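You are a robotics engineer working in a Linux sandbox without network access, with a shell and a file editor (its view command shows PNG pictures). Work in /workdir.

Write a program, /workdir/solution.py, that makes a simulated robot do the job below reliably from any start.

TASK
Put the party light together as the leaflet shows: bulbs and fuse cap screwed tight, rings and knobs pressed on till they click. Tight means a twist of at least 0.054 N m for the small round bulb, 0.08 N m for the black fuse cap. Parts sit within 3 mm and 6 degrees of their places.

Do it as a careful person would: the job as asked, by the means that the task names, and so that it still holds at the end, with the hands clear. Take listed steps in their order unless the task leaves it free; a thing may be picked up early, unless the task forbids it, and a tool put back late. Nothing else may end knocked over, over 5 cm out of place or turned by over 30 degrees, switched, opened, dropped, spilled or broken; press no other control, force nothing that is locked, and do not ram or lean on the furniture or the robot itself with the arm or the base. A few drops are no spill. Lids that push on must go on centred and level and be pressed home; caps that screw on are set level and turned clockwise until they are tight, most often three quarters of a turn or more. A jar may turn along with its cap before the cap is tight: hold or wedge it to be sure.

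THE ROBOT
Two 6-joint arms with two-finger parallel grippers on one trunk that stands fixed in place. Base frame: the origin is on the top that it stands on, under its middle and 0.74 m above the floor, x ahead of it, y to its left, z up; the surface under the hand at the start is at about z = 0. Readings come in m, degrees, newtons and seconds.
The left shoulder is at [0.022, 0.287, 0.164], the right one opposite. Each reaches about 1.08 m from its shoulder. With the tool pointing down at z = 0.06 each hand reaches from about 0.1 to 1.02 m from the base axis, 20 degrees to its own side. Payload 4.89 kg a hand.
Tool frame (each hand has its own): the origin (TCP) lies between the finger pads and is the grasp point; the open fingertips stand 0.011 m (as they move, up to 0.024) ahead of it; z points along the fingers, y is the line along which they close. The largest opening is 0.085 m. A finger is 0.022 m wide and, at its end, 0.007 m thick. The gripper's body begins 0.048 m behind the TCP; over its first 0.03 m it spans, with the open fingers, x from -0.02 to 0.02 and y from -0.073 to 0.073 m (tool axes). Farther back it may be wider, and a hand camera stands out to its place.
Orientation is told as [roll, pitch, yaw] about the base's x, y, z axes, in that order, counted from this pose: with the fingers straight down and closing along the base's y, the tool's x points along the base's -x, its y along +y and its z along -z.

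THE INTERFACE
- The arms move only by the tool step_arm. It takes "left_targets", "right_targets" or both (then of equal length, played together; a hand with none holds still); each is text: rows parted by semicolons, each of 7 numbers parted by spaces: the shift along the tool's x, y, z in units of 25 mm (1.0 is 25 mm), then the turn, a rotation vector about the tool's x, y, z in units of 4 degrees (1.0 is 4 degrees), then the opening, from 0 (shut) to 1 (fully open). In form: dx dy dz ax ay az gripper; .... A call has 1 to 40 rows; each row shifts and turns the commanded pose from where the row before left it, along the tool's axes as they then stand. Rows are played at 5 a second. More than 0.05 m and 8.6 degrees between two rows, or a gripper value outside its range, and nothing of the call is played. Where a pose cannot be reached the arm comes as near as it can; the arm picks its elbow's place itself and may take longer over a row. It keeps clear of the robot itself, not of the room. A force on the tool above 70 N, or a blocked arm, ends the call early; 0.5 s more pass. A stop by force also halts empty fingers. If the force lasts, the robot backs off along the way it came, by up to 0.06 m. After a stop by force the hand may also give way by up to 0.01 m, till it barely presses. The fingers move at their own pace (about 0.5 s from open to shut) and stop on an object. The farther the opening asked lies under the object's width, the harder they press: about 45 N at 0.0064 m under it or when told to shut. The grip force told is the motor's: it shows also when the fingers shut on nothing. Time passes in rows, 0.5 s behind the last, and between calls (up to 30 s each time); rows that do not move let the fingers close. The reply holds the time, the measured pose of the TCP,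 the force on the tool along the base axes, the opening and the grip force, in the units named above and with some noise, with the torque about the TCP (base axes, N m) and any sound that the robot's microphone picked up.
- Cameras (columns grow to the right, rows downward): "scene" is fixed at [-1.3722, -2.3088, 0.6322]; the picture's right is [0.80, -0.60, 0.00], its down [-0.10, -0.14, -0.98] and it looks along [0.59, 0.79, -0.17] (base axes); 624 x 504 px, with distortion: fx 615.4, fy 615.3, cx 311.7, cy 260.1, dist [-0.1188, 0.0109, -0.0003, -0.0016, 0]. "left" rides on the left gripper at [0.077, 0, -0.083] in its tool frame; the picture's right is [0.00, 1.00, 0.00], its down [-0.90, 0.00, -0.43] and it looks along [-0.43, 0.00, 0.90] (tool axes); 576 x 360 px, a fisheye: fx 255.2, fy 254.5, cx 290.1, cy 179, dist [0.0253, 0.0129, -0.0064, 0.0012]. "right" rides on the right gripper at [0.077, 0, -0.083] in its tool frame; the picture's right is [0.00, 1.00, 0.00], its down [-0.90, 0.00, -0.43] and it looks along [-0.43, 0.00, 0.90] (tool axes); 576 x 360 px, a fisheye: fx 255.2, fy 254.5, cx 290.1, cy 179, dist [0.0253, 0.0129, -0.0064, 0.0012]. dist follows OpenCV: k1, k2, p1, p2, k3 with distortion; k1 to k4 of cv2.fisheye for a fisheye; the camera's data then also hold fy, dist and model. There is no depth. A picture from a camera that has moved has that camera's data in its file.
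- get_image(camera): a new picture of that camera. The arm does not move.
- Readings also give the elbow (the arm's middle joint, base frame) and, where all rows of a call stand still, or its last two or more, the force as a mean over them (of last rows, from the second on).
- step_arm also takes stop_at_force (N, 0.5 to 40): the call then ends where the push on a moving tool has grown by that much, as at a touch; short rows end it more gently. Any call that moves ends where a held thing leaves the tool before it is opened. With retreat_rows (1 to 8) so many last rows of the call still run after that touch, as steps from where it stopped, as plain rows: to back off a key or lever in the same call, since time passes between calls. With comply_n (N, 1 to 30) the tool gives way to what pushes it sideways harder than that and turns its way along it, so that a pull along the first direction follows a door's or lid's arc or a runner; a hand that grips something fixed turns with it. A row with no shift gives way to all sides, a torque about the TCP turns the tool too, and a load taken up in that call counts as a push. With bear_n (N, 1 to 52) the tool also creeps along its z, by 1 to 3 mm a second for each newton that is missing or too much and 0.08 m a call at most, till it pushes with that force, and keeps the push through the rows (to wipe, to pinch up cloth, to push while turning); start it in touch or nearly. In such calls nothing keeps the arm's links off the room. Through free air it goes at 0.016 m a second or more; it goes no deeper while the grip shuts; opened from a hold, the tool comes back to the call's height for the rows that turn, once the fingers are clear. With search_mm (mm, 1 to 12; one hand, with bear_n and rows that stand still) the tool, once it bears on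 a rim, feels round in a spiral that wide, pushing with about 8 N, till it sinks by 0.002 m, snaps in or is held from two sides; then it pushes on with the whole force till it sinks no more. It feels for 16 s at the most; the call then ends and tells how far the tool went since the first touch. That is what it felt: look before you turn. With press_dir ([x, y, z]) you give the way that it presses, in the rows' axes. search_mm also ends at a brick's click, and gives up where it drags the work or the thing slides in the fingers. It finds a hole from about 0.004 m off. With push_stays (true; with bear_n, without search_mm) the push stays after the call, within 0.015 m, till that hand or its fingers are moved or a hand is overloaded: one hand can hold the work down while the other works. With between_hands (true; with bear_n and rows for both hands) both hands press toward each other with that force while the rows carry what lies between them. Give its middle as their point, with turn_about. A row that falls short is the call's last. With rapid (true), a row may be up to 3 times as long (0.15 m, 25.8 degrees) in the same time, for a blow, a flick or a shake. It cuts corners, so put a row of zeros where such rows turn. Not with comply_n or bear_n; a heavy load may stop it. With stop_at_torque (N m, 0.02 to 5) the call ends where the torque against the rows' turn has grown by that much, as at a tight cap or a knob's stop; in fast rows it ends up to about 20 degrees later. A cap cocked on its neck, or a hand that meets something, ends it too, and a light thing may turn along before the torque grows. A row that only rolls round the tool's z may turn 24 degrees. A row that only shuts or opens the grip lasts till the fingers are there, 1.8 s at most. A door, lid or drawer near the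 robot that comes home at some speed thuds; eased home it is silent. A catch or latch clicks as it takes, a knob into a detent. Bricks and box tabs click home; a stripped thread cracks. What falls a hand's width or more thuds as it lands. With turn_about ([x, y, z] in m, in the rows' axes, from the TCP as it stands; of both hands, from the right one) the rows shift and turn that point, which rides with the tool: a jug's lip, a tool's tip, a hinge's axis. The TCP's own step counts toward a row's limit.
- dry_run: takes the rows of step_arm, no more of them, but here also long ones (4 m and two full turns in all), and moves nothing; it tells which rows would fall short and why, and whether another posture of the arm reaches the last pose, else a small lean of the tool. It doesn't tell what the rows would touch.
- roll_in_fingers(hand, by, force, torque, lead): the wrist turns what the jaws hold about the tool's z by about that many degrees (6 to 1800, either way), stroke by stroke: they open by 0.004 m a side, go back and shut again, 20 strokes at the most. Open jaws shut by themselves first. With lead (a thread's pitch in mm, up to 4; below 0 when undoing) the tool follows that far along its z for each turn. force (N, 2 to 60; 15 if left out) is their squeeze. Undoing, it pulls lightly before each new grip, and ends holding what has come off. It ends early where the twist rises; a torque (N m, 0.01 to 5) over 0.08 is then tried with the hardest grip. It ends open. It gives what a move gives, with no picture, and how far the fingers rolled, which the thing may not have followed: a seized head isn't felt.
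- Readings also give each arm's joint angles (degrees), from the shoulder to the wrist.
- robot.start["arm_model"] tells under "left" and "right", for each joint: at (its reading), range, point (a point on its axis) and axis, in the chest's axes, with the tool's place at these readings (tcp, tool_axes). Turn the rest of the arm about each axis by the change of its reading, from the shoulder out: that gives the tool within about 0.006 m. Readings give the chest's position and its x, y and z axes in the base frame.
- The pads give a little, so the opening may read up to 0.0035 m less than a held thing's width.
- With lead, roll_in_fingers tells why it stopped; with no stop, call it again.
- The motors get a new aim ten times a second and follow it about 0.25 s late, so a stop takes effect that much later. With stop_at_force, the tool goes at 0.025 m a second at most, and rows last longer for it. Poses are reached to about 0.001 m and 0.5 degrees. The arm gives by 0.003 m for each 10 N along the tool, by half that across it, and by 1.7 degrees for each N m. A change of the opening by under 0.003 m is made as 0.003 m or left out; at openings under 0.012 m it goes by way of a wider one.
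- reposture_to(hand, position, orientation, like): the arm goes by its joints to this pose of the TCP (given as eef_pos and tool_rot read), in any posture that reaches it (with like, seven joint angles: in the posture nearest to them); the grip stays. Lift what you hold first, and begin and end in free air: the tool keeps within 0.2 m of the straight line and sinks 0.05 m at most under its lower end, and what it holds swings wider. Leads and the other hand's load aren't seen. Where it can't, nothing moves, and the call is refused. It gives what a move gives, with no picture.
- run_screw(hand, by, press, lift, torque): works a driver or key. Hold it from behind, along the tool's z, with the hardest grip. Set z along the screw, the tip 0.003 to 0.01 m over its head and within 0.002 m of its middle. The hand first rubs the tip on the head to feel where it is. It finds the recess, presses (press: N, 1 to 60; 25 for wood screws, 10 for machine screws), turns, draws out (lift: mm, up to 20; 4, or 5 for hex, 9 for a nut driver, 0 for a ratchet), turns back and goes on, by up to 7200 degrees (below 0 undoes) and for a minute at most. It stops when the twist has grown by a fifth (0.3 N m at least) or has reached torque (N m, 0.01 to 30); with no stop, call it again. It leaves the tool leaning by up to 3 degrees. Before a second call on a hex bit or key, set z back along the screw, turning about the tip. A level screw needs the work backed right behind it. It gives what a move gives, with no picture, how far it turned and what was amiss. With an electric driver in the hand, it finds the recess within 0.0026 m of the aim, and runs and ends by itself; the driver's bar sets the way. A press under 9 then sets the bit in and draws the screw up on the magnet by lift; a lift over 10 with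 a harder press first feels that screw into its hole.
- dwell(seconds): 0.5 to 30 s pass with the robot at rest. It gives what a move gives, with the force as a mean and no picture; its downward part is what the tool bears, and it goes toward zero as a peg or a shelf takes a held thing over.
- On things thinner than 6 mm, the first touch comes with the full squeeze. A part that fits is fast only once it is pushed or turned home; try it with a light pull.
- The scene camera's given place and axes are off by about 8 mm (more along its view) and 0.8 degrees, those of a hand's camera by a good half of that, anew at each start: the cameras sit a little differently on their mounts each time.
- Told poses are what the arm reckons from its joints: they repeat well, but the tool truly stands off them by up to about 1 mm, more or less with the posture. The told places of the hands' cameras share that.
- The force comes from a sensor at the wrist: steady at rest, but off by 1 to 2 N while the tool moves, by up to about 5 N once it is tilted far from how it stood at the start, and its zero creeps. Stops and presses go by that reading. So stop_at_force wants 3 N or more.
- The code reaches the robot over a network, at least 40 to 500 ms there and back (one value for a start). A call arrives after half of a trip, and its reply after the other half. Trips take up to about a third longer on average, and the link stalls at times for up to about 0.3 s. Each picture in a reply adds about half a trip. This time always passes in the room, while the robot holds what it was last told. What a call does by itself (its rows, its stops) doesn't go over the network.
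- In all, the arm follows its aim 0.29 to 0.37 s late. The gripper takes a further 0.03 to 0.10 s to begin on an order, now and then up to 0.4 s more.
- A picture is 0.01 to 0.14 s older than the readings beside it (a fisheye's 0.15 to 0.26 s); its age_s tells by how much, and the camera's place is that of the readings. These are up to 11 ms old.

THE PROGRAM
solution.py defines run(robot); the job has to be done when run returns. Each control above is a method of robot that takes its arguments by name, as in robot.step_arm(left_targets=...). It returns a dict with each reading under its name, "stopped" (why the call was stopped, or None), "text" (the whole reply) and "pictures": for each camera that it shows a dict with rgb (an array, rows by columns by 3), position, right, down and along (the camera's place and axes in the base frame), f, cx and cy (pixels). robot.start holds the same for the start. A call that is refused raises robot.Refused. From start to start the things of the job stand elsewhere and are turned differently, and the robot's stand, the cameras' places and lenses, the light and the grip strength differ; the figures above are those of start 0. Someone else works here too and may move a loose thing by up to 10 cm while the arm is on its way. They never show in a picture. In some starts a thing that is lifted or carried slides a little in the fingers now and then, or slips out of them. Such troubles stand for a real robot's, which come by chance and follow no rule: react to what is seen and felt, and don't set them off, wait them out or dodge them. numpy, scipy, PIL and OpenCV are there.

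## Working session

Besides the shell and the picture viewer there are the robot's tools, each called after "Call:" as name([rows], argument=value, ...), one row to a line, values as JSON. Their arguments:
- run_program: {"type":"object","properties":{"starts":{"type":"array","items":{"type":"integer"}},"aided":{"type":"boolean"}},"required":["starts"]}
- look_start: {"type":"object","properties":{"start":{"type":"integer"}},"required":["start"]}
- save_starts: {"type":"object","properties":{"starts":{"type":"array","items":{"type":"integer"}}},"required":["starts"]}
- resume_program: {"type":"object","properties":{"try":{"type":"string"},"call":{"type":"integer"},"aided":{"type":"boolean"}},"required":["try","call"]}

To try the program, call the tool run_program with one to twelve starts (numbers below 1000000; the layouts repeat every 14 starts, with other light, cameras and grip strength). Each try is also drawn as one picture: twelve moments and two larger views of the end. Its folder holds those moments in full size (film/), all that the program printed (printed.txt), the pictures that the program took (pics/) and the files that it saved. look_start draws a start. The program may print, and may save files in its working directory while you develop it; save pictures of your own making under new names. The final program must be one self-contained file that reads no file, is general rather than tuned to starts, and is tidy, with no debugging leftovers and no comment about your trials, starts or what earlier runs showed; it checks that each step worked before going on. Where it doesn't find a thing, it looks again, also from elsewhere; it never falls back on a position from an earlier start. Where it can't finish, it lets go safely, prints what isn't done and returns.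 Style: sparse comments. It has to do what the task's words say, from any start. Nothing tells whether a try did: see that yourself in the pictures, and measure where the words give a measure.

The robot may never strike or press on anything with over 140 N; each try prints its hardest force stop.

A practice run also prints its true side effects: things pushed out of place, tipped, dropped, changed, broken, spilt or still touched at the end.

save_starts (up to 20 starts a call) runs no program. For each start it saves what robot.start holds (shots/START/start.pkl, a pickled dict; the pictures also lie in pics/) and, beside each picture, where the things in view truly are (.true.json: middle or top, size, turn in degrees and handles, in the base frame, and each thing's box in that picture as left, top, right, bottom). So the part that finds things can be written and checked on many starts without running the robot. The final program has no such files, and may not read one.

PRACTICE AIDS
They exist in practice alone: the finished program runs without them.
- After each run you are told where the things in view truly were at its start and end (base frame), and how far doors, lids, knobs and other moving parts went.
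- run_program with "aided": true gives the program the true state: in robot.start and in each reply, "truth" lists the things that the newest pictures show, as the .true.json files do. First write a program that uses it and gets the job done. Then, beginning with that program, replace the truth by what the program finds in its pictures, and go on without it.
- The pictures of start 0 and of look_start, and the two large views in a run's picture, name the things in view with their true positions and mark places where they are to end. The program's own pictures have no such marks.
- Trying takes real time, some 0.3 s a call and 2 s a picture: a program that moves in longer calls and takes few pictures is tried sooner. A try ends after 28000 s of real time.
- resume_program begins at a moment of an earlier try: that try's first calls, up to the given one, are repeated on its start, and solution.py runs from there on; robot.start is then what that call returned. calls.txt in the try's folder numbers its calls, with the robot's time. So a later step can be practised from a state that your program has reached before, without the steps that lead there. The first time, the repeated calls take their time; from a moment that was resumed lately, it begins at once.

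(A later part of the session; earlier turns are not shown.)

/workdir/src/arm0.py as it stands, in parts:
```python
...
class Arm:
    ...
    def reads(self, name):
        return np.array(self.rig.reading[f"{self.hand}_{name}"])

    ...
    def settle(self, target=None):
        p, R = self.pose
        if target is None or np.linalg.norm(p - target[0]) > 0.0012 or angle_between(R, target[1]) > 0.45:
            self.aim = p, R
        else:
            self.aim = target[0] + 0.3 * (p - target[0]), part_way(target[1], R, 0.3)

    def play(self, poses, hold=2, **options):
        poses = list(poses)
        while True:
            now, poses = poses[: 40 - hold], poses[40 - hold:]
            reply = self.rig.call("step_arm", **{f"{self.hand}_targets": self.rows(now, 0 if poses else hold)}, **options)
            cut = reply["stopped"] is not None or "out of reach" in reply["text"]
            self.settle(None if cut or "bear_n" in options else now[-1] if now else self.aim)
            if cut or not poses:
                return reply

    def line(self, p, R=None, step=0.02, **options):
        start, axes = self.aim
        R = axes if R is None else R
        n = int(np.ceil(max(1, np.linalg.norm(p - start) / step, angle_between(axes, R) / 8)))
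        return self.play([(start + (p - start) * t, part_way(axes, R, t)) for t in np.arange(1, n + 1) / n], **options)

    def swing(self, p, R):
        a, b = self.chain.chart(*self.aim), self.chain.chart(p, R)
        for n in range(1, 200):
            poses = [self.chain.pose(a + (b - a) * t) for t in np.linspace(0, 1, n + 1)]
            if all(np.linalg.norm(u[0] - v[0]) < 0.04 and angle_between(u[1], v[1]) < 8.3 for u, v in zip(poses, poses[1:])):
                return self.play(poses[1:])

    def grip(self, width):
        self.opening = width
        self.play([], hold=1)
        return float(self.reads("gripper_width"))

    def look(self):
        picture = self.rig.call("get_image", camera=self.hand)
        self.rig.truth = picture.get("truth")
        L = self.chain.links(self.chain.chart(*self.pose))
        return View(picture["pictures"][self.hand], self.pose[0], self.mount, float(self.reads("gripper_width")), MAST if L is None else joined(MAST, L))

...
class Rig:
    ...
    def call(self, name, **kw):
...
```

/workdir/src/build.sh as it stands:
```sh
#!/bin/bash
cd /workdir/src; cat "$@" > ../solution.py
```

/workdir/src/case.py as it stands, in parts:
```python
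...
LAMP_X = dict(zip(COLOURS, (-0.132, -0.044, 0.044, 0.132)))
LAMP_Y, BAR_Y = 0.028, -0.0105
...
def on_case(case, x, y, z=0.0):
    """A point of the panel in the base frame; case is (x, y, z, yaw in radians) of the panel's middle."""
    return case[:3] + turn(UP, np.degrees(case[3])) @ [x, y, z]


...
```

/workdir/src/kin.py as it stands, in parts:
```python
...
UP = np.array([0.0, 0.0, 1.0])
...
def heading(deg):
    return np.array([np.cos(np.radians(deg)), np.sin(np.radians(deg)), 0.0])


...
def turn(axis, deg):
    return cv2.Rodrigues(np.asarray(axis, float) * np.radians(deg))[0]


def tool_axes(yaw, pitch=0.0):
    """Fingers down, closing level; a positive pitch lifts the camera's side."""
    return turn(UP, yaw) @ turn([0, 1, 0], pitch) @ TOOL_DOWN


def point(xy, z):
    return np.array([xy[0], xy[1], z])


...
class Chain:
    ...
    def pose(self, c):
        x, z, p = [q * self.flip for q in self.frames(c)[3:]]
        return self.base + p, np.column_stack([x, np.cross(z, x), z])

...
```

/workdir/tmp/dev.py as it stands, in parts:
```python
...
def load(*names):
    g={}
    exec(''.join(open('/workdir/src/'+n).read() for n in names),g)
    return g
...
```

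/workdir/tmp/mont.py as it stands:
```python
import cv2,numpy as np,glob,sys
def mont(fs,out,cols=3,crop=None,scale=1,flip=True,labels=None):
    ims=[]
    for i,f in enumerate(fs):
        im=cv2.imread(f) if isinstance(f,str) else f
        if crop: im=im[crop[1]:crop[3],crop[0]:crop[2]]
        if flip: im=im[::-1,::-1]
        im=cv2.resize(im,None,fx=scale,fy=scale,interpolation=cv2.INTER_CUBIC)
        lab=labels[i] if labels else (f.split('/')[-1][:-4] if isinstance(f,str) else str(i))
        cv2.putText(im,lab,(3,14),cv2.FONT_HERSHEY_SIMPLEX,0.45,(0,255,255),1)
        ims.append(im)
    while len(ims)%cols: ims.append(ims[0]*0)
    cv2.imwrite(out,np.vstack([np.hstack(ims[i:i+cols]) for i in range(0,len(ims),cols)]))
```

Call:
run_program(starts=[9], aided=true)

```text
start 9: the program ran to its end; ended at 51 s after 30 calls; force stops 0; side effects: none; picture: runs/009_start9/film.png
truly, at the start (base frame, m): party light case middle [0.305, 0.14, 0.039], turned -90.0 degrees; lamp reflector middle [0.294, 0.515, 0.007], turned -39.0 degrees; red lamp dome middle [0.422, 0.6, 0.026], turned 69.0 degrees; lamp reflector middle [0.428, 0.461, 0.007], turned 104.0 degrees; yellow lamp dome middle [0.333, 0.408, 0.026], turned -70.0 degrees; lamp reflector middle [0.112, 0.232, 0.007], turned -29.0 degrees; green lamp dome middle [0.131, 0.578, 0.026], turned -80.0 degrees; lamp reflector middle [0.17, 0.385, 0.007], turned 73.0 degrees; blue lamp dome middle [0.442, 0.277, 0.026], turned 95.0 degrees; cartridge fuse middle [0.216, -0.309, 0.021], turned -91.0 degrees; small round bulb middle [0.096, 0.153, 0.01], turned 177.0 degrees; chrome dome ring middle [0.585, -0.135, 0.007], turned 73.0 degrees; small round bulb middle [0.335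, -0.27, 0.01], turned 148.0 degrees; chrome dome ring middle [0.452, -0.129, 0.007], turned -122.0 degrees; small round bulb middle [0.071, 0.093, 0.01], turned -23.0 degrees; chrome dome ring middle [0.328, -0.125, 0.007], turned -154.0 degrees
truly, at the end (base frame, m): party light case middle [0.305, 0.14, 0.039], turned -90.0 degrees; lamp reflector middle [0.294, 0.515, 0.007], turned -39.0 degrees; red lamp dome middle [0.422, 0.6, 0.026], turned 69.0 degrees; lamp reflector middle [0.428, 0.461, 0.007], turned 104.0 degrees; yellow lamp dome middle [0.333, 0.408, 0.026], turned -70.0 degrees; lamp reflector middle [0.112, 0.232, 0.007], turned -29.0 degrees; green lamp dome middle [0.131, 0.578, 0.026], turned -80.0 degrees; lamp reflector middle [0.17, 0.385, 0.007], turned 73.0 degrees; blue lamp dome middle [0.442, 0.277, 0.026], turned 95.0 degrees; cartridge fuse middle [0.216, -0.309, 0.021], turned -91.0 degrees; small round bulb middle [0.096, 0.153, 0.01], turned 177.0 degrees; chrome dome ring middle [0.585, -0.135, 0.007], turned 73.0 degrees; small round bulb middle [0.335, -0.27, 0.01], turned 148.0 degrees; chrome dome ring middle [0.452, -0.129, 0.007], turned -122.0 degrees; small round bulb middle [0.071, 0.093, 0.01], turned -23.0 degrees; chrome dome ring middle [0.328, -0.125, 0.007], turned -154.0 degrees
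 fuse', 'centre': [0.216, -0.309, 0.021], 'size': [0.006, 0.006, 0.032], 'yaw': -91.0, 'tilt': 0, 'foot_top_z': [0.005, 0.037]}
{'name': 'small round bulb', 'centre': [0.096, 0.153, 0.01], 'size': [0.025, 0.024, 0.041], 'yaw': 177.0, 'tilt': 77, 'foot_top_z': [-0.006, 0.026]}
{'name': 'small round bulb', 'centre': [0.335, -0.27, 0.01], 'size': [0.025, 0.024, 0.041], 'yaw': 148.0, 'tilt': 77, 'foot_top_z': [-0.006, 0.026]}
{'name': 'small round bulb', 'centre': [0.071, 0.093, 0.01], 'size': [0.025, 0.024, 0.041], 'yaw': -23.0, 'tilt': 77, 'foot_top_z': [-0.006, 0.026]}
{'name': 'cartridge fuse', 'centre': [0.216, -0.309, 0.021], 'size': [0.006, 0.006, 0.032], 'yaw': -91.0, 'tilt': 0, 'foot_top_z': [0.005, 0.037]}
{'name': 'small round bulb', 'centre': [0.096, 0.153, 0.01], 'size': [0.025, 0.024, 0.041], 'yaw': 177.0, 'tilt': 77, 'foot_top_z': [-0.006, 0.026]}
{'name': 'small round bulb', 'centre': [0.335, -0.27, 0.01], 'size': [0.025, 0.024, 0.041], 'yaw': 148.0, 'tilt': 77, 'foot_top_z': [-0.006, 0.026]}
{'name': 'small round bulb', 'centre': [0.071, 0.093, 0.01], 'size': [0.025, 0.024, 0.041], 'yaw': -23.0, 'tilt': 77, 'foot_top_z': [-0.006, 0.026]}
{'name': 'cartridge fuse', 'centre': [0.216, -0.309, 0.021], 'size': [0.006, 0.006, 0.032], 'yaw': -91.0, 'tilt': 0, 'foot_top_z': [0.005, 0.037]}
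{'name': 'small round bulb', 'centre': [0.096, 0.153, 0.01], 'size': [0.025, 0.024, 0.041], 'yaw': 177.0, 'tilt': 77, 'foot_top_z': [-0.006, 0.026]}
{'name': 'small round bulb', 'centre': [0.335, -0.27, 0.01], 'size': [0.025, 0.024, 0.041], 'yaw': 148.0, 'tilt': 77, 'foot_top_z': [-0.006, 0.026]}
{'name': 'small round bulb', 'centre': [0.071, 0.093, 0.01], 'size': [0.025, 0.024, 0.041], 'yaw': -23.0, 'tilt': 77, 'foot_top_z': [-0.006, 0.026]}
{'name': 'cartridge fuse', 'centre': [0.216, -0.309, 0.021], 'size': [0.006, 0.006, 0.032], 'yaw': -91.0, 'tilt': 0, 'foot_top_z': [0.005, 0.037]}
{'name': 'small round bulb', 'centre': [0.096, 0.153, 0.01], 'size': [0.025, 0.024, 0.041], 'yaw': 177.0, 'tilt': 77, 'foot_top_z': [-0.006, 0.026]}
{'name': 'small round bulb', 'centre': [0.335, -0.27, 0.01], 'size': [0.025, 0.024, 0.041], 'yaw': 148.0, 'tilt': 77, 'foot_top_z': [-0.006, 0.026]}
{'name': 'small round bulb', 'centre': [0.071, 0.093, 0.01], 'size': [0.025, 0.024, 0.041], 'yaw': -23.0, 'tilt': 77, 'foot_top_z': [-0.006, 0.026]}
[ 0.00078486  0.00200248  0.00410709  0.00250888 -0.00206392  0.00348577] [ 0.30518337  0.14011989  0.05771756 -1.57150058] 0.9499384137903275
```

```bash
cd /workdir && cut -c1-200 runs/009_start9/printed.txt | grep -v "bulb\|fuse'" | head -40; tail -3 runs/009_start9/calls.txt
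```

```text
[ 0.00144415 -0.0006241   0.00415875 -0.00133939 -0.00349121  0.00245655] [ 0.30477891  0.14037792  0.05845779 -1.56986952] 0.9589442815249267
[ 0.00078486  0.00200248  0.00410709  0.00250888 -0.00206392  0.00348577] [ 0.30518337  0.14011989  0.05771756 -1.57150058] 0.9499384137903275
28 45.8 s get_image
29 50.8 s step_arm
30 50.9 s get_image
```

```bash
cd /workdir && cat > src/x0.py <<'EOF'
ML=np.array([0.00078486,0.00200248,0.00410709,0.00250888,-0.00206392,0.00348577]); CL=np.array([0.30518337,0.14011989,0.05771756,-1.57150058])
MR=np.array([0.00144415,-0.0006241,0.00415875,-0.00133939,-0.00349121,0.00245655]); CR=np.array([0.30477891,0.14037792,0.05845779,-1.56986952])
def setup(robot):
    if 'arm_model' not in robot.start:
        robot.start['arm_model']={'left':{'point':[[0.06,0.42,0]]},'right':{'point':[[0.06,-0.42,0]]}}
    rig=Rig(robot); L,R=rig.arms['left'],rig.arms['right']; L.mount,R.mount=ML,MR
    return rig,L,R
def V(*a): return np.array(a,float)
def up(arm,z): arm.line(point(arm.aim[0],z),step=0.03)
EOF
python3 -c "
import pickle
st=pickle.load(open('shots/9/start.pkl','rb')); print(st['arm_model']['left']['point'][0],st['arm_model']['right']['point'][0])"
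cat > src/x2.py <<'EOF'
def run(robot):
    rig,L,R=setup(robot); rig.verbose=True
    for src,col,off in [((0.428,0.461),'red',0.0),((0.294,0.515),'yellow',0.0015)]:
        A=tool_axes(0)
        up(L,0.16); L.opening=0.058
        L.swing(point(src,0.16),A); L.line(point(src,0.06)); L.look(); L.line(point(src,0.026)); L.grip(0.036); L.look()
        up(L,0.16); L.look()
        S=on_case(CL,LAMP_X[col],LAMP_Y)+V(off,0,0)
        L.swing(point(S,0.16),A); L.line(S+UP*0.051); L.look()
        L.line(S+UP*0.022,step=0.003,stop_at_force=5); L.look()
        L.play([],hold=4,bear_n=8,search_mm=4); L.look()
        L.grip(0.055); up(L,0.14); L.line(S+V(-0.03,0,0.07)); L.look()
EOF
src/build.sh kin.py view.py case.py arm0.py x0.py x2.py
```

```text
[0.06, 0.42, 0.0] [0.06, -0.42, 0.0]
```

Call:
resume_program(try="009_start9", call=29)

```text
start 9: the program ran to its end; ended at 118 s after 40 calls; force stops 0; side effects: none; picture: runs/010_start9/film.png
truly, at the start (base frame, m): party light case middle [0.305, 0.14, 0.039], turned -90.0 degrees; lamp reflector middle [0.294, 0.515, 0.007], turned -39.0 degrees; red lamp dome middle [0.422, 0.6, 0.026], turned 69.0 degrees; lamp reflector middle [0.428, 0.461, 0.007], turned 104.0 degrees; yellow lamp dome middle [0.333, 0.408, 0.026], turned -70.0 degrees; lamp reflector middle [0.112, 0.232, 0.007], turned -29.0 degrees; green lamp dome middle [0.131, 0.578, 0.026], turned -80.0 degrees; lamp reflector middle [0.17, 0.385, 0.007], turned 73.0 degrees; blue lamp dome middle [0.442, 0.277, 0.026], turned 95.0 degrees; cartridge fuse middle [0.216, -0.309, 0.021], turned -91.0 degrees; small round bulb middle [0.096, 0.153, 0.01], turned 177.0 degrees; chrome dome ring middle [0.585, -0.135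, 0.007], turned 73.0 degrees; small round bulb middle [0.335, -0.27, 0.01], turned 148.0 degrees; chrome dome ring middle [0.452, -0.129, 0.007], turned -122.0 degrees; small round bulb middle [0.071, 0.093, 0.01], turned -23.0 degrees; chrome dome ring middle [0.328, -0.125, 0.007], turned -154.0 degrees
truly, at the end (base frame, m): party light case middle [0.305, 0.14, 0.039], turned -90.0 degrees; lamp reflector middle [0.332, 0.183, 0.071], turned -44.0 degrees; red lamp dome middle [0.422, 0.6, 0.026], turned 69.0 degrees; lamp reflector middle [0.332, 0.272, 0.071], turned 105.0 degrees; yellow lamp dome middle [0.333, 0.408, 0.026], turned -70.0 degrees; lamp reflector middle [0.112, 0.232, 0.007], turned -29.0 degrees; green lamp dome middle [0.131, 0.578, 0.026], turned -80.0 degrees; lamp reflector middle [0.17, 0.385, 0.007], turned 73.0 degrees; blue lamp dome middle [0.442, 0.277, 0.026], turned 95.0 degrees; cartridge fuse middle [0.216, -0.309, 0.021], turned -91.0 degrees; small round bulb middle [0.096, 0.153, 0.01], turned 177.0 degrees; chrome dome ring middle [0.585, -0.135, 0.007], turned 73.0 degrees; small round bulb middle [0.335, -0.27, 0.01], turned 148.0 degrees; chrome dome ring middle [0.452, -0.129, 0.007], turned -122.0 degrees; small round bulb middle [0.071, 0.093, 0.01], turned -23.0 degrees; chrome dome ring middle [0.328, -0.125, 0.007], turned -154.0 degrees
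1 stopped in row 8 (left hand): the force on the tool changed by as much as was asked; the commanded pose now lies on the row's line, as far along as the tool got
15 step l t71.2 {'bear_n': 8, 'search_mm': 4} [332.9 272.1  87. ] [0.1, 0.0, 0.1] F [-0.5, 1.2, 4.6] T [-0.03, 0.0, 0.0] w 0.0368 1.5 the left tool went since the first touch: [-0.0008, 0.0002, -0.0018] | stopped in row 4 (left hand): the held thing left the tool; the commanded pose is now the measured one
17 step l t72.9  [332.8 272.1  86.9] [0.1, 0.0, 0.1] F [-0.7, 0.1, 0.0] T [0.02, -0.09, 0.02] w 0.0556 0.1 
18 step l t74.4  [332.7 272.2 138.8] [0.1, 0.0, 0.1] F [-0.5, 0.3, -0.5] T [-0.04, -0.07, -0.01] w 0.0556 0.0 
19 step l t75.9  [303.1 271.8 127.7] [0.1, 0.0, 0.1] F [-0.2, 0.1, 0.2] T [0.0, -0.02, 0.01] w 0.0556 0.0 
21 step l t77.6  [303.4 271.9 160.3] [0.1, 0.0, 0.1] F [-0.3, 0.2, -0.7] T [-0.02, -0.04, 0.01] w 0.0556 0.0 
22 step l t80.1  [294.1 514.1 160. ] [0.1, 0.0, 0.1] F [-0.2, -0.3, -0.3] T [0.07, -0.03, 0.0] w 0.0588 0.1 
23 step l t82.4  [294.3 514.3  59.7] [0.1, 0.0, 0.1] F [-0.2, 0.0, 0.1] T [0.03, -0.01, 0.02] w 0.0584 0.1 
25 step l t84.1  [294.4 514.6  25.7] [0.2, 0.0, 0.1] F [-0.5, 0.1, 0.2] T [-0.02, -0.08, 0.03] w 0.0584 0.0 
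26 step l t85.2  [294.4 514.6  25.8] [0.2, 0.0, 0.1] F [-0.6, 0.0, 0.2] T [0.01, -0.1, 0.04] w 0.0376 16.9 
28 step l t87.5  [294.5 515.1 160.1] [0.2, 0.0, 0.1] F [-0.4, 0.0, -0.7] T [0.02, -0.06, 0.0] w 0.0376 17.0 
30 step l t90.9  [333.9 183.9 159.9] [0.1, 0.0, 0.1] F [-0.1, 0.3, -0.3] T [-0.02, -0.02, 0.03] w 0.0376 17.1 
31 step l t92.7  [334.2 184.1 108.9] [0.1, -0.1, 0.1] F [-0.2, 0.3, 0.1] T [-0.03, -0.04, 0.03] w 0.0376 16.3 
33 step l t94.9 {'stop_at_force': 5} [334.2 184.4  93. ] [-0.2, 0.0, 0.1] F [-0.3, 0.4, 0.5] T [-0.02, -0.05, 0.01] w 0.046 0.1 stopped in row 8 (left hand): the force on the tool changed by as much as was asked; the commanded pose now lies on the row's line, as far along as the tool got
35 step l t113.0 {'bear_n': 8, 'search_mm': 4} [335.2 183.5  87.1] [0.0, -0.2, 0.1] F [1.5, 2.4, 5.1] T [-0.09, 0.02, 0.06] w 0.0368 3.6 the left tool went since the first touch: [0.0008, -0.0006, 0.0001]
37 step l t114.6  [335.2 183.5  87. ] [0.0, -0.1, 0.1] F [-0.5, 0.4, -0.6] T [-0.04, -0.06, 0.03] w 0.0556 0.1 
38 step l t116.2  [334.7 183.7 137.7] [0.0, -0.1, 0.1] F [0.0, -0.1, -1.0] T [0.03, -0.02, -0.01] w 0.0556 0.1 
39 step l t117.7  [304.4 184.1 127.3] [0.0, -0.1, 0.1] F [0.1, 0.3, -0.1] T [-0.01, 0.03, 0.02] w 0.0556 0.1
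```

```bash
cd /workdir && head -16 runs/010_start9/printed.txt | cut -c1-330; cd tmp; python3 -c "
from dev import *
fs=sorted(glob.glob('../runs/010_start9/pics/0*_left.png'))
print(len(fs))
mont(fs[-14:],'m1.png',cols=5,crop=(168,100,408,340),scale=1.3)
"
```

```text
1 step l t52.1  [334.9 179.7 160.3] [0.2, 19.9, 0.2] F [-0.2, 0.4, -1.1] T [-0.03, 0.01, 0.0] w 0.0852 0.1 
2 step l t54.9  [427.7 461.  159. ] [-0.3, 0.3, -0.3] F [-0.4, -0.2, -0.5] T [0.03, -0.06, 0.03] w 0.0584 0.0 
3 step l t57.0  [428.8 461.5  60.1] [-0.3, 0.3, -0.3] F [-0.1, 0.1, -0.1] T [0.01, 0.01, 0.04] w 0.0584 0.0 
5 step l t58.7  [428.7 461.4  26.1] [-0.3, 0.3, -0.3] F [-0.1, -0.1, 0.1] T [0.01, -0.02, 0.02] w 0.0584 0.0 
6 step l t60.4  [428.7 461.4  26.1] [-0.3, 0.3, -0.3] F [-0.2, 0.6, 0.2] T [-0.06, -0.04, 0.02] w 0.0368 1.3 
8 step l t62.6  [428.5 461.1 160.2] [-0.3, 0.3, -0.3] F [-0.5, 0.0, -0.4] T [0.02, -0.05, 0.01] w 0.0368 2.2 
10 step l t65.1  [334.1 271.2 159. ] [0.2, -0.1, 0.1] F [-0.3, 0.2, -0.3] T [-0.02, -0.03, 0.02] w 0.0368 1.3 
11 step l t66.8  [333.3 271.9 109.2] [0.2, -0.1, 0.1] F [0.1, 0.0, -0.1] T [0.03, 0.01, 0.03] w 0.0368 1.2 
13 step l t69.2 {'stop_at_force': 5} [333.5 271.7  91.2] [0.2, -0.2, 0.1] F [-0.4, 0.2, 0.2] T [0.0, -0.04, 0.04] w 0.0368 4.1 stopped in row 8 (left hand): the force on the tool changed by as much as was asked; the commanded pose now lies on the row's line, as far along as the tool got
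15 step l t71.2 {'bear_n': 8, 'search_mm': 4} [332.9 272.1  87. ] [0.1, 0.0, 0.1] F [-0.5, 1.2, 4.6] T [-0.03, 0.0, 0.0] w 0.0368 1.5 the left tool went since the first touch: [-0.0008, 0.0002, -0.0018] | stopped in row 4 (left hand): the held thing left the tool; the commanded pose is now the measured one
17 step l t72.9  [332.8 272.1  86.9] [0.1, 0.0, 0.1] F [-0.7, 0.1, 0.0] T [0.02, -0.09, 0.02] w 0.0556 0.1 
18 step l t74.4  [332.7 272.2 138.8] [0.1, 0.0, 0.1] F [-0.5, 0.3, -0.5] T [-0.04, -0.07, -0.01] w 0.0556 0.0 
19 step l t75.9  [303.1 271.8 127.7] [0.1, 0.0, 0.1] F [-0.2, 0.1, 0.2] T [0.0, -0.02, 0.01] w 0.0556 0.0 
21 step l t77.6  [303.4 271.9 160.3] [0.1, 0.0, 0.1] F [-0.3, 0.2, -0.7] T [-0.02, -0.04, 0.01] w 0.0556 0.0 
22 step l t80.1  [294.1 514.1 160. ] [0.1, 0.0, 0.1] F [-0.2, -0.3, -0.3] T [0.07, -0.03, 0.0] w 0.0588 0.1 
23 step l t82.4  [294.3 514.3  59.7] [0.1, 0.0, 0.1] F [-0.2, 0.0, 0.1] T [0.03, -0.01, 0.02] w 0.0584 0.1 
14
```

View /workdir/tmp/m1.png

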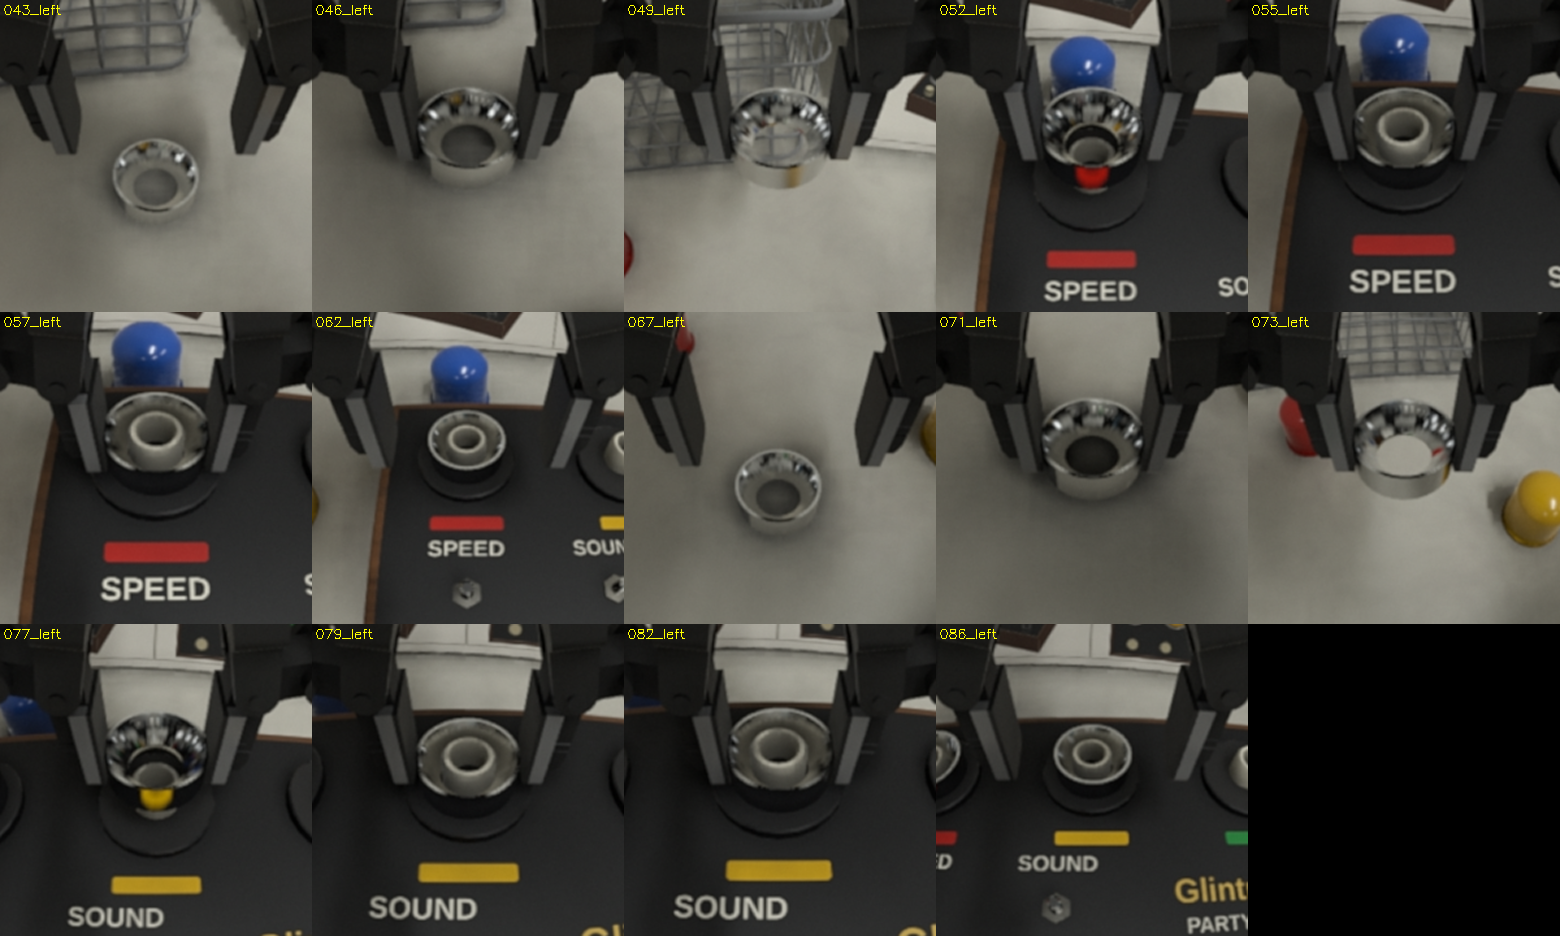

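```bash
cd /workdir && tail -3 runs/010_start9/calls.txt; cat > src/x3.py <<'EOF'
def run(robot):
    rig,L,R=setup(robot); rig.verbose=True
    up(L,0.25); L.swing(V(0.3,0.62,0.3),tool_axes(0))
    G=V(0.335,-0.27,0.012)+0.008*heading(58)
    A=tool_axes(58,40); hold=V(-0.0035,0,0.016)
    R.opening=0.045
    R.swing(point(G-A@hold,0.16),A); R.line(G-A@hold-0.04*A[:,2]); R.look()
    R.line(G-A@hold,step=0.01,stop_at_force=8); R.look(); R.grip(0.021); R.look()
    up(R,0.2); R.look()
    S=on_case(CR,LAMP_X['yellow'],LAMP_Y)
    B=tool_axes(0,-37)
    R.swing(point(S-B@hold,0.2),B); R.look(); R.line(S+UP*0.058-B@hold); R.look()
    R.line(S+UP*0.03-B@hold,step=0.002,stop_at_force=3); R.look()
    print('globe z',(R.pose[0]+R.pose[1]@hold-S)*1000)
    R.grip(0.04); R.look(); R.line(R.aim[0]-0.03*B[:,2]); R.look()
    R.line(S+UP*0.085,tool_axes(0)); R.look()
EOF
src/build.sh kin.py view.py case.py arm0.py x0.py x3.py
```

```text
67 116.2 s step_arm
68 117.7 s step_arm
69 117.8 s get_image
```

Call:
resume_program(try="010_start9", call=68)

```text
start 9: the program crashed; ended at 149 s after 17 calls; force stops 0; side effects: party bulb is still touched; picture: runs/011_start9/film.png
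truly, at the start (base frame, m): party light case middle [0.305, 0.14, 0.039], turned -90.0 degrees; lamp reflector middle [0.294, 0.515, 0.007], turned -39.0 degrees; red lamp dome middle [0.422, 0.6, 0.026], turned 69.0 degrees; lamp reflector middle [0.428, 0.461, 0.007], turned 104.0 degrees; yellow lamp dome middle [0.333, 0.408, 0.026], turned -70.0 degrees; lamp reflector middle [0.112, 0.232, 0.007], turned -29.0 degrees; green lamp dome middle [0.131, 0.578, 0.026], turned -80.0 degrees; lamp reflector middle [0.17, 0.385, 0.007], turned 73.0 degrees; blue lamp dome middle [0.442, 0.277, 0.026], turned 95.0 degrees; cartridge fuse middle [0.216, -0.309, 0.021], turned -91.0 degrees; small round bulb middle [0.096, 0.153, 0.01], turned 177.0 degrees; chrome dome ring middle [0.585, -0.135, 0.007], turned 73.0 degrees; small round bulb middle [0.335, -0.27, 0.01], turned 148.0 degrees; chrome dome ring middle [0.452, -0.129, 0.007], turned -122.0 degrees; small round bulb middle [0.071, 0.093, 0.01], turned -23.0 degrees; chrome dome ring middle [0.328, -0.125, 0.007], turned -154.0 degrees
truly, at the end (base frame, m): party light case middle [0.305, 0.14, 0.039], turned -90.0 degrees; lamp reflector middle [0.332, 0.183, 0.071], turned -44.0 degrees; red lamp dome middle [0.422, 0.6, 0.026], turned 69.0 degrees; lamp reflector middle [0.332, 0.272, 0.071], turned 105.0 degrees; yellow lamp dome middle [0.333, 0.408, 0.026], turned -70.0 degrees; lamp reflector middle [0.112, 0.232, 0.007], turned -29.0 degrees; green lamp dome middle [0.131, 0.578, 0.026], turned -80.0 degrees; lamp reflector middle [0.17, 0.385, 0.007], turned 73.0 degrees; blue lamp dome middle [0.442, 0.277, 0.026], turned 95.0 degrees; small round bulb middle [0.096, 0.153, 0.01], turned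 177.0 degrees; chrome dome ring middle [0.585, -0.135, 0.007], turned 73.0 degrees; small round bulb middle [0.35, 0.144, 0.148], turned 94.0 degrees; chrome dome ring middle [0.452, -0.129, 0.007], turned -122.0 degrees; small round bulb middle [0.071, 0.093, 0.01], turned -23.0 degrees; chrome dome ring middle [0.328, -0.125, 0.007], turned -154.0 degrees; small round bulb middle [0.403, -0.24, 0.01], turned 70.0 degrees
0.0, 0.1] F [0.0, -0.5, 0.2] T [0.08, -0.03, 0.02] w 0.0852 0.1 
3 step r t126.5  [ 343.9 -256.8  160.1] [-0.1, 40.1, 57.8] F [1.8, -0.7, -0.5] T [-0.02, 0.21, -0.19] w 0.0452 0.1 
4 step r t128.8  [ 356.7 -235.3   57.2] [0.0, 40.1, 57.8] F [1.9, -0.3, -0.3] T [-0.04, 0.24, -0.17] w 0.0452 0.0 
6 step r t131.7 {'stop_at_force': 8} [ 343.5 -256.7   26.8] [-0.1, 40.1, 57.8] F [2.3, 0.0, -0.2] T [-0.05, 0.26, -0.19] w 0.0452 0.1 
8 step r t133.1  [ 343.5 -256.6   26.8] [0.0, 40.1, 57.8] F [2.3, 0.0, -0.4] T [-0.07, 0.26, -0.19] w 0.0244 18.1 
10 step r t135.6  [ 343.5 -257.8  199.9] [-0.1, 40.1, 57.8] F [2.0, -0.1, -1.5] T [-0.16, 0.28, -0.19] w 0.0244 17.6 
12 step r t139.2  [353.1 119.8 200.6] [-13.8, -30.7, 12.1] F [0.3, 0.3, -1.2] T [-0.07, -0.07, 0.0] w 0.0244 17.9 right hand out of reach, approached as far as the arm can: row 14 (row 14: the arm would meet the other arm; short by 0.035 m and 7.0 degrees)
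14 step r t140.7  [339.  147.4 168.9] [-13.8, -30.7, 12.2] F [-0.3, 0.5, -1.4] T [-0.09, -0.14, -0.01] w 0.0244 17.2 right hand out of reach, approached as far as the arm can: row 3 (row 3: the arm would meet the other arm; short by 0.008 m and 0.0 degrees)
16 step r t149.1 {'stop_at_force': 3} [338.9 147.3 168. ] [-13.8, -30.7, 12.2] F [-0.1, 0.6, -1.8] T [-0.11, -0.15, -0.01] w 0.0244 17.9 
Traceback (most recent call last):
  File "solution.py", line 474, in run
    R.line(S+UP*0.03-B@hold,step=0.002,stop_at_force=3); R.look()
    ~~~~~~^^^^^^^^^^^^^^^^^^^^^^^^^^^^^^^^^^^^^^^^^^^^^
  File "solution.py", line 416, in line
    return self.play([(start + (p - start) * t, part_way(axes, R, t)) for t in np.arange(1, n + 1) / n], **options)
           ~~~~~~~~~^^^^^^^^^^^^^^^^^^^^^^^^^^^^^^^^^^^^^^^^^^^^^^^^^^^^^^^^^^^^^^^^^^^^^^^^^^^^^^^^^^^^^^^^^^^^^^^
  File "solution.py", line 406, in play
    reply = self.rig.call("step_arm", **{f"{self.hand}_targets": self.rows(now, 0 if poses else hold)}, **options)
  File "solution.py", line 444, in call
    r = getattr(self.robot, name)(**kw); self.n+=1
Refused: row 1 steps farther than a row can; nothing moved
```

```bash
cd /workdir/tmp; cat > last.py <<'EOF'
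import sys,glob
from dev import *
run=sorted(glob.glob('/workdir/runs/*'))[-1]
fs=[f for f in sorted(glob.glob(run+'/pics/*.png')) if 'scene' not in f and '/000_' not in f]
a=sys.argv[1:]
n=int(a[0]) if a else 15
crop=eval(a[1]) if len(a)>1 else (168,90,408,330)
mont(fs[-n:],'/workdir/tmp/m1.png',cols=int(a[3]) if len(a)>3 else 5,crop=crop,scale=float(a[2]) if len(a)>2 else 1.2)
print(run,len(fs), open(run+'/calls.txt').read().strip().split('\n')[-2:])
EOF
python3 last.py 10
```

```text
/workdir/runs/011_start9 6 ['83 140.8 s get_image', '84 149.1 s step_arm']
```

View /workdir/tmp/m1.png

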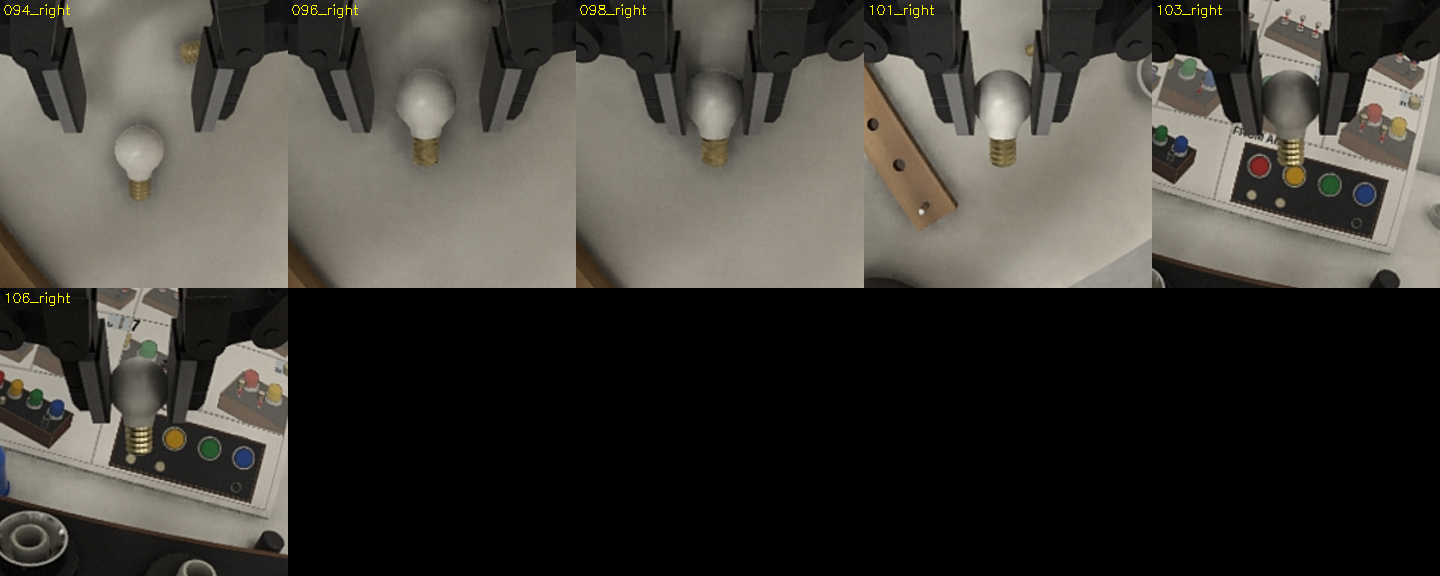

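```bash
cd /workdir && python3 - <<'EOF'
s=open('src/arm0.py').read()
s=s.replace('''            self.settle(None if cut or "bear_n" in options else now[-1] if now else self.aim)
            if cut or not poses:
                return reply
''','''            if cut or not poses:
                self.settle(None if cut or "bear_n" in options else now[-1] if now else self.aim)
                return reply
            self.aim = now[-1]
''')
open('src/arm0.py','w').write(s)
EOF
grep -n "" runs/011_start9/calls.txt | sed -n 76,82p
cat > src/x3.py <<'EOF'
def run(robot):
    rig,L,R=setup(robot); rig.verbose=True
    R.opening=0.021; hold=V(-0.0035,0,0.016)
    S=on_case(CR,LAMP_X['yellow'],LAMP_Y)
    B=tool_axes(50,-37)
    R.swing(point(S-B@hold,0.2),B); R.look(); R.line(S+UP*0.058-B@hold); R.look()
    R.line(S+UP*0.03-B@hold,step=0.002,stop_at_force=3); R.look()
    print('globe z',(R.pose[0]+R.pose[1]@hold-S)*1000)
    R.grip(0.04); R.look(); R.line(R.aim[0]-0.03*B[:,2]); R.look()
    R.line(S+UP*0.085,tool_axes(50)); R.look()
EOF
src/build.sh kin.py view.py case.py arm0.py x0.py x3.py
```

```text
76:76 133.1 s step_arm
77:77 133.2 s get_image
78:78 135.6 s step_arm
79:79 135.7 s get_image
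80:80 139.2 s step_arm
81:81 139.3 s get_image
82:82 140.7 s step_arm
```

Call:
resume_program(try="011_start9", call=78)

```text
start 9: the program ran to its end; ended at 149 s after 12 calls; force stops 0; side effects: none; picture: runs/012_start9/film.png
truly, at the start (base frame, m): party light case middle [0.305, 0.14, 0.039], turned -90.0 degrees; lamp reflector middle [0.294, 0.515, 0.007], turned -39.0 degrees; red lamp dome middle [0.422, 0.6, 0.026], turned 69.0 degrees; lamp reflector middle [0.428, 0.461, 0.007], turned 104.0 degrees; yellow lamp dome middle [0.333, 0.408, 0.026], turned -70.0 degrees; lamp reflector middle [0.112, 0.232, 0.007], turned -29.0 degrees; green lamp dome middle [0.131, 0.578, 0.026], turned -80.0 degrees; lamp reflector middle [0.17, 0.385, 0.007], turned 73.0 degrees; blue lamp dome middle [0.442, 0.277, 0.026], turned 95.0 degrees; cartridge fuse middle [0.216, -0.309, 0.021], turned -91.0 degrees; small round bulb middle [0.096, 0.153, 0.01], turned 177.0 degrees; chrome dome ring middle [0.585, -0.135, 0.007], turned 73.0 degrees; small round bulb middle [0.335, -0.27, 0.01], turned 148.0 degrees; chrome dome ring middle [0.452, -0.129, 0.007], turned -122.0 degrees; small round bulb middle [0.071, 0.093, 0.01], turned -23.0 degrees; chrome dome ring middle [0.328, -0.125, 0.007], turned -154.0 degrees
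truly, at the end (base frame, m): party light case middle [0.305, 0.14, 0.039], turned -90.0 degrees; lamp reflector middle [0.332, 0.183, 0.071], turned -44.0 degrees; red lamp dome middle [0.422, 0.6, 0.026], turned 69.0 degrees; lamp reflector middle [0.332, 0.272, 0.071], turned 105.0 degrees; yellow lamp dome middle [0.333, 0.408, 0.026], turned -70.0 degrees; lamp reflector middle [0.112, 0.232, 0.007], turned -29.0 degrees; green lamp dome middle [0.131, 0.578, 0.026], turned -80.0 degrees; lamp reflector middle [0.17, 0.385, 0.007], turned 73.0 degrees; blue lamp dome middle [0.442, 0.277, 0.026], turned 95.0 degrees; small round bulb middle [0.096, 0.153, 0.01], turned 177.0 degrees; chrome dome ring middle [0.585, -0.135, 0.007], turned 73.0 degrees; small round bulb middle [0.332, 0.184, 0.093], turned 139.0 degrees; chrome dome ring middle [0.452, -0.129, 0.007], turned -122.0 degrees; small round bulb middle [0.071, 0.093, 0.01], turned -23.0 degrees; chrome dome ring middle [0.328, -0.125, 0.007], turned -154.0 degrees; small round bulb middle [0.403, -0.24, 0.01], turned 70.0 degrees
1 step r t139.3  [324.2 175.4 200.6] [0.2, -37.2, 49.9] F [-2.4, -1.3, -1.1] T [0.22, -0.35, -0.07] w 0.0244 18.3 
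3 step r t141.4  [324.  175.4 127.3] [0.1, -37.2, 49.9] F [-2.9, -0.7, -0.7] T [0.12, -0.38, -0.1] w 0.0244 18.0 
5 step r t143.7 {'stop_at_force': 3} [324.  175.2 115.6] [0.1, -37.2, 49.9] F [-2.6, -0.9, -1.0] T [0.17, -0.35, -0.08] w 0.0244 17.6 stopped in row 8 (right hand): the force on the tool changed by as much as was asked; the commanded pose now lies on the row's line, as far along as the tool got
globe z [-0.73278028  0.34614692 46.51384762]
7 step r t145.0  [324.8 175.5 115.8] [0.1, -37.2, 49.9] F [-3.0, -1.0, -0.8] T [0.16, -0.4, -0.11] w 0.04 0.1 
9 step r t146.7  [313.3 161.7 140. ] [0.1, -37.2, 49.9] F [-2.4, -0.6, -1.1] T [0.14, -0.34, -0.11] w 0.04 0.0 
11 step r t149.1  [333.2 184.3 143.9] [-0.1, 0.3, 49.9] F [0.1, -0.3, -0.3] T [0.03, 0.01, -0.02] w 0.04 0.1
```

```bash
cd /workdir/tmp; python3 last.py 6 "(188,120,388,320)" 2 3
```

```text
/workdir/runs/012_start9 6 ['89 149.1 s step_arm', '90 149.2 s get_image']
```

View /workdir/tmp/m1.png

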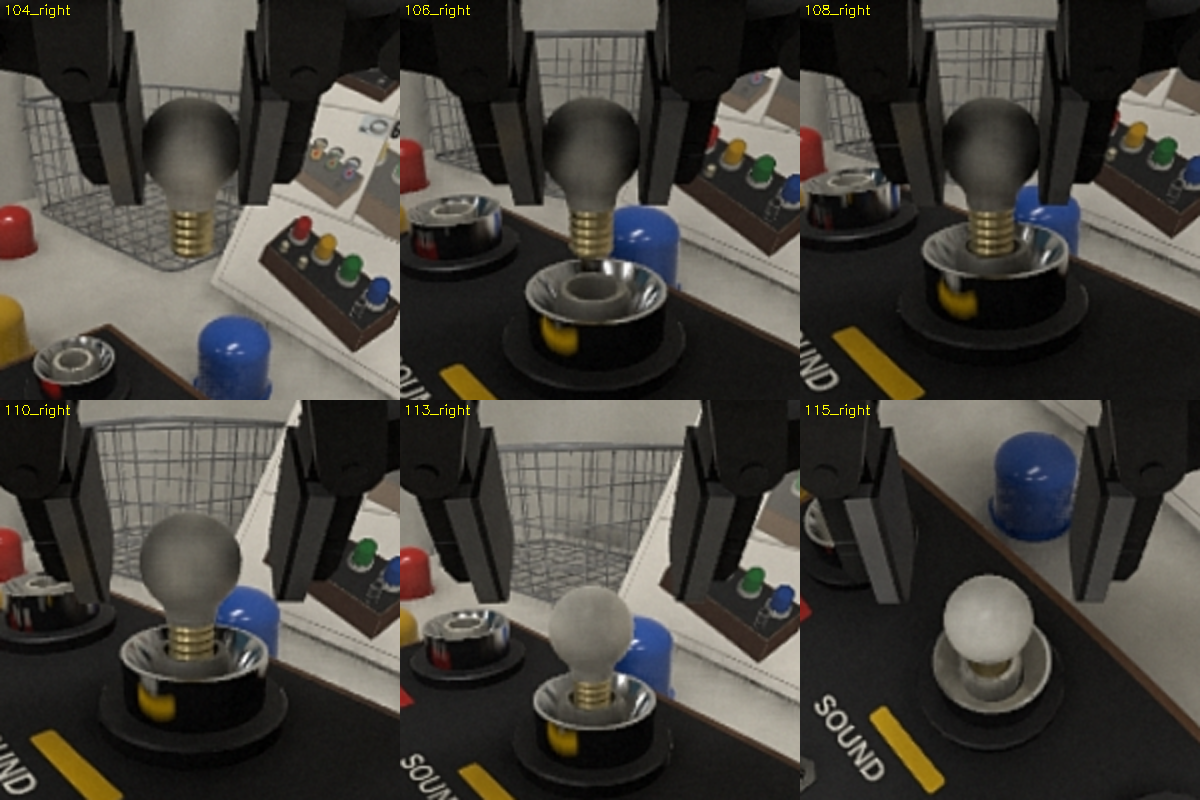

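```bash
cd /workdir && cat > src/x3.py <<'EOF'
def run(robot):
    rig,L,R=setup(robot); rig.verbose=True
    R.opening=0.034
    S=on_case(CR,LAMP_X['yellow'],LAMP_Y)
    R.line(S+UP*0.055,step=0.01); R.look()
    for i in range(2):
        r=rig.call('roll_in_fingers',hand='right',by=1440,force=15,torque=0.07,lead=2.0); R.settle(); R.look()
        print([k for k in r if not k.startswith(('left','right_'))])
EOF
src/build.sh kin.py view.py case.py arm0.py x0.py x3.py
```

```text
(no output)
```

Call:
resume_program(try="012_start9", call=89)

```text
start 9: the program ran to its end; ended at 233 s after 6 calls; force stops 0; side effects: none; picture: runs/013_start9/film.png
truly, at the start (base frame, m): party light case middle [0.305, 0.14, 0.039], turned -90.0 degrees; lamp reflector middle [0.294, 0.515, 0.007], turned -39.0 degrees; red lamp dome middle [0.422, 0.6, 0.026], turned 69.0 degrees; lamp reflector middle [0.428, 0.461, 0.007], turned 104.0 degrees; yellow lamp dome middle [0.333, 0.408, 0.026], turned -70.0 degrees; lamp reflector middle [0.112, 0.232, 0.007], turned -29.0 degrees; green lamp dome middle [0.131, 0.578, 0.026], turned -80.0 degrees; lamp reflector middle [0.17, 0.385, 0.007], turned 73.0 degrees; blue lamp dome middle [0.442, 0.277, 0.026], turned 95.0 degrees; cartridge fuse middle [0.216, -0.309, 0.021], turned -91.0 degrees; small round bulb middle [0.096, 0.153, 0.01], turned 177.0 degrees; chrome dome ring middle [0.585, -0.135, 0.007], turned 73.0 degrees; small round bulb middle [0.335, -0.27, 0.01], turned 148.0 degrees; chrome dome ring middle [0.452, -0.129, 0.007], turned -122.0 degrees; small round bulb middle [0.071, 0.093, 0.01], turned -23.0 degrees; chrome dome ring middle [0.328, -0.125, 0.007], turned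 -154.0 degrees
truly, at the end (base frame, m): party light case middle [0.305, 0.14, 0.039], turned -90.0 degrees; lamp reflector middle [0.333, 0.183, 0.071], turned -44.0 degrees; red lamp dome middle [0.422, 0.6, 0.026], turned 69.0 degrees; lamp reflector middle [0.332, 0.272, 0.071], turned 105.0 degrees; yellow lamp dome middle [0.333, 0.408, 0.026], turned -70.0 degrees; lamp reflector middle [0.112, 0.232, 0.007], turned -29.0 degrees; green lamp dome middle [0.131, 0.578, 0.026], turned -80.0 degrees; lamp reflector middle [0.17, 0.385, 0.007], turned 73.0 degrees; blue lamp dome middle [0.442, 0.277, 0.026], turned 95.0 degrees; small round bulb middle [0.096, 0.153, 0.01], turned 177.0 degrees; chrome dome ring middle [0.585, -0.135, 0.007], turned 73.0 degrees; small round bulb middle [0.332, 0.184, 0.085], turned 149.0 degrees; chrome dome ring middle [0.452, -0.129, 0.007], turned -122.0 degrees; small round bulb middle [0.071, 0.093, 0.01], turned -23.0 degrees; chrome dome ring middle [0.328, -0.125, 0.007], turned -154.0 degrees; small round bulb middle [0.403, -0.24, 0.01], turned 70.0 degrees
1 step r t151.1  [333.2 184.6 113.6] [-0.1, 0.3, 49.9] F [-0.1, -0.3, 0.3] T [0.05, -0.03, 0.01] w 0.0341 0.1 
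3 roll r t213.8 {'by': 1440, 'force': 15, 'torque': 0.07, 'lead': 2.0} [332.  184.2 107.1] [-0.5, 0.3, -99.6] F [-0.3, 0.0, -0.1] T [0.0, -0.03, 0.0] w 0.0345 0.0 fingers rolled: 1050.0 | strokes: 7
['stopped', 'text', 'time', 'chest position', 'chest axes', 'fingers rolled', 'strokes', 'pictures']
5 roll r t233.3 {'by': 1440, 'force': 15, 'torque': 0.07, 'lead': 2.0} [332.  184.3 107.6] [0.2, -0.1, 61.4] F [-0.2, -0.1, -0.4] T [0.01, -0.02, 0.01] w 0.0345 0.0 fingers rolled: 8.0 | strokes: 2 | stopped: the twist at the wrist rose to the torque asked for
['stopped', 'text', 'time', 'chest position', 'chest axes', 'fingers rolled', 'strokes', 'pictures']
```

```bash
cd /workdir/tmp; python3 last.py 3 "(188,120,388,320)" 2 3
```

```text
/workdir/runs/013_start9 3 ['94 233.3 s roll_in_fingers', '95 233.4 s get_image']
```

View /workdir/tmp/m1.png

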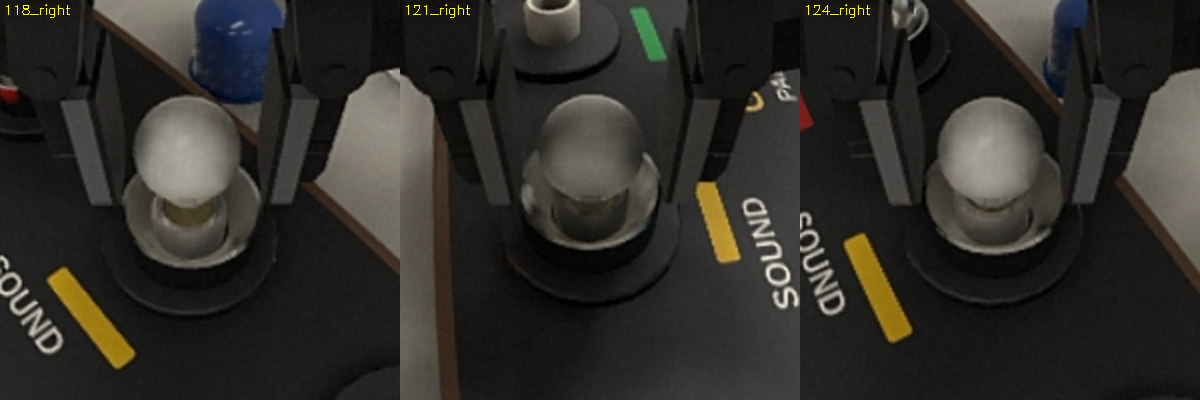

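```bash
cd /workdir && cat > src/x3.py <<'EOF'
def tz(rig,R,n=5):
    v=rig.verbose; rig.verbose=False
    t=[rig.call('dwell',seconds=0.5)['right_torque'][2] for i in range(n)]
    rig.verbose=v
    return round(np.mean(t),3),round(np.std(t),3)
def run(robot):
    rig,L,R=setup(robot); rig.verbose=False
    R.opening=0.034
    print('free',tz(rig,R))
    R.grip(0.021); print('gripped',tz(rig,R),R.reads('grip_force'))
    for i in range(8):
        R.line(R.aim[0],R.aim[1]@turn(UP,4)); print(i,R.reads('tool_rot'),tz(rig,R,3))
    R.grip(0.034); print('free',tz(rig,R)); rig.verbose=True
    for t in (0.08,0.1,0.14,0.2,0.3):
        r=rig.call('roll_in_fingers',hand='right',by=90,force=20,torque=t,lead=2.5); R.settle(); R.look()
EOF
src/build.sh kin.py view.py case.py arm0.py x0.py x3.py
```

```text
(no output)
```

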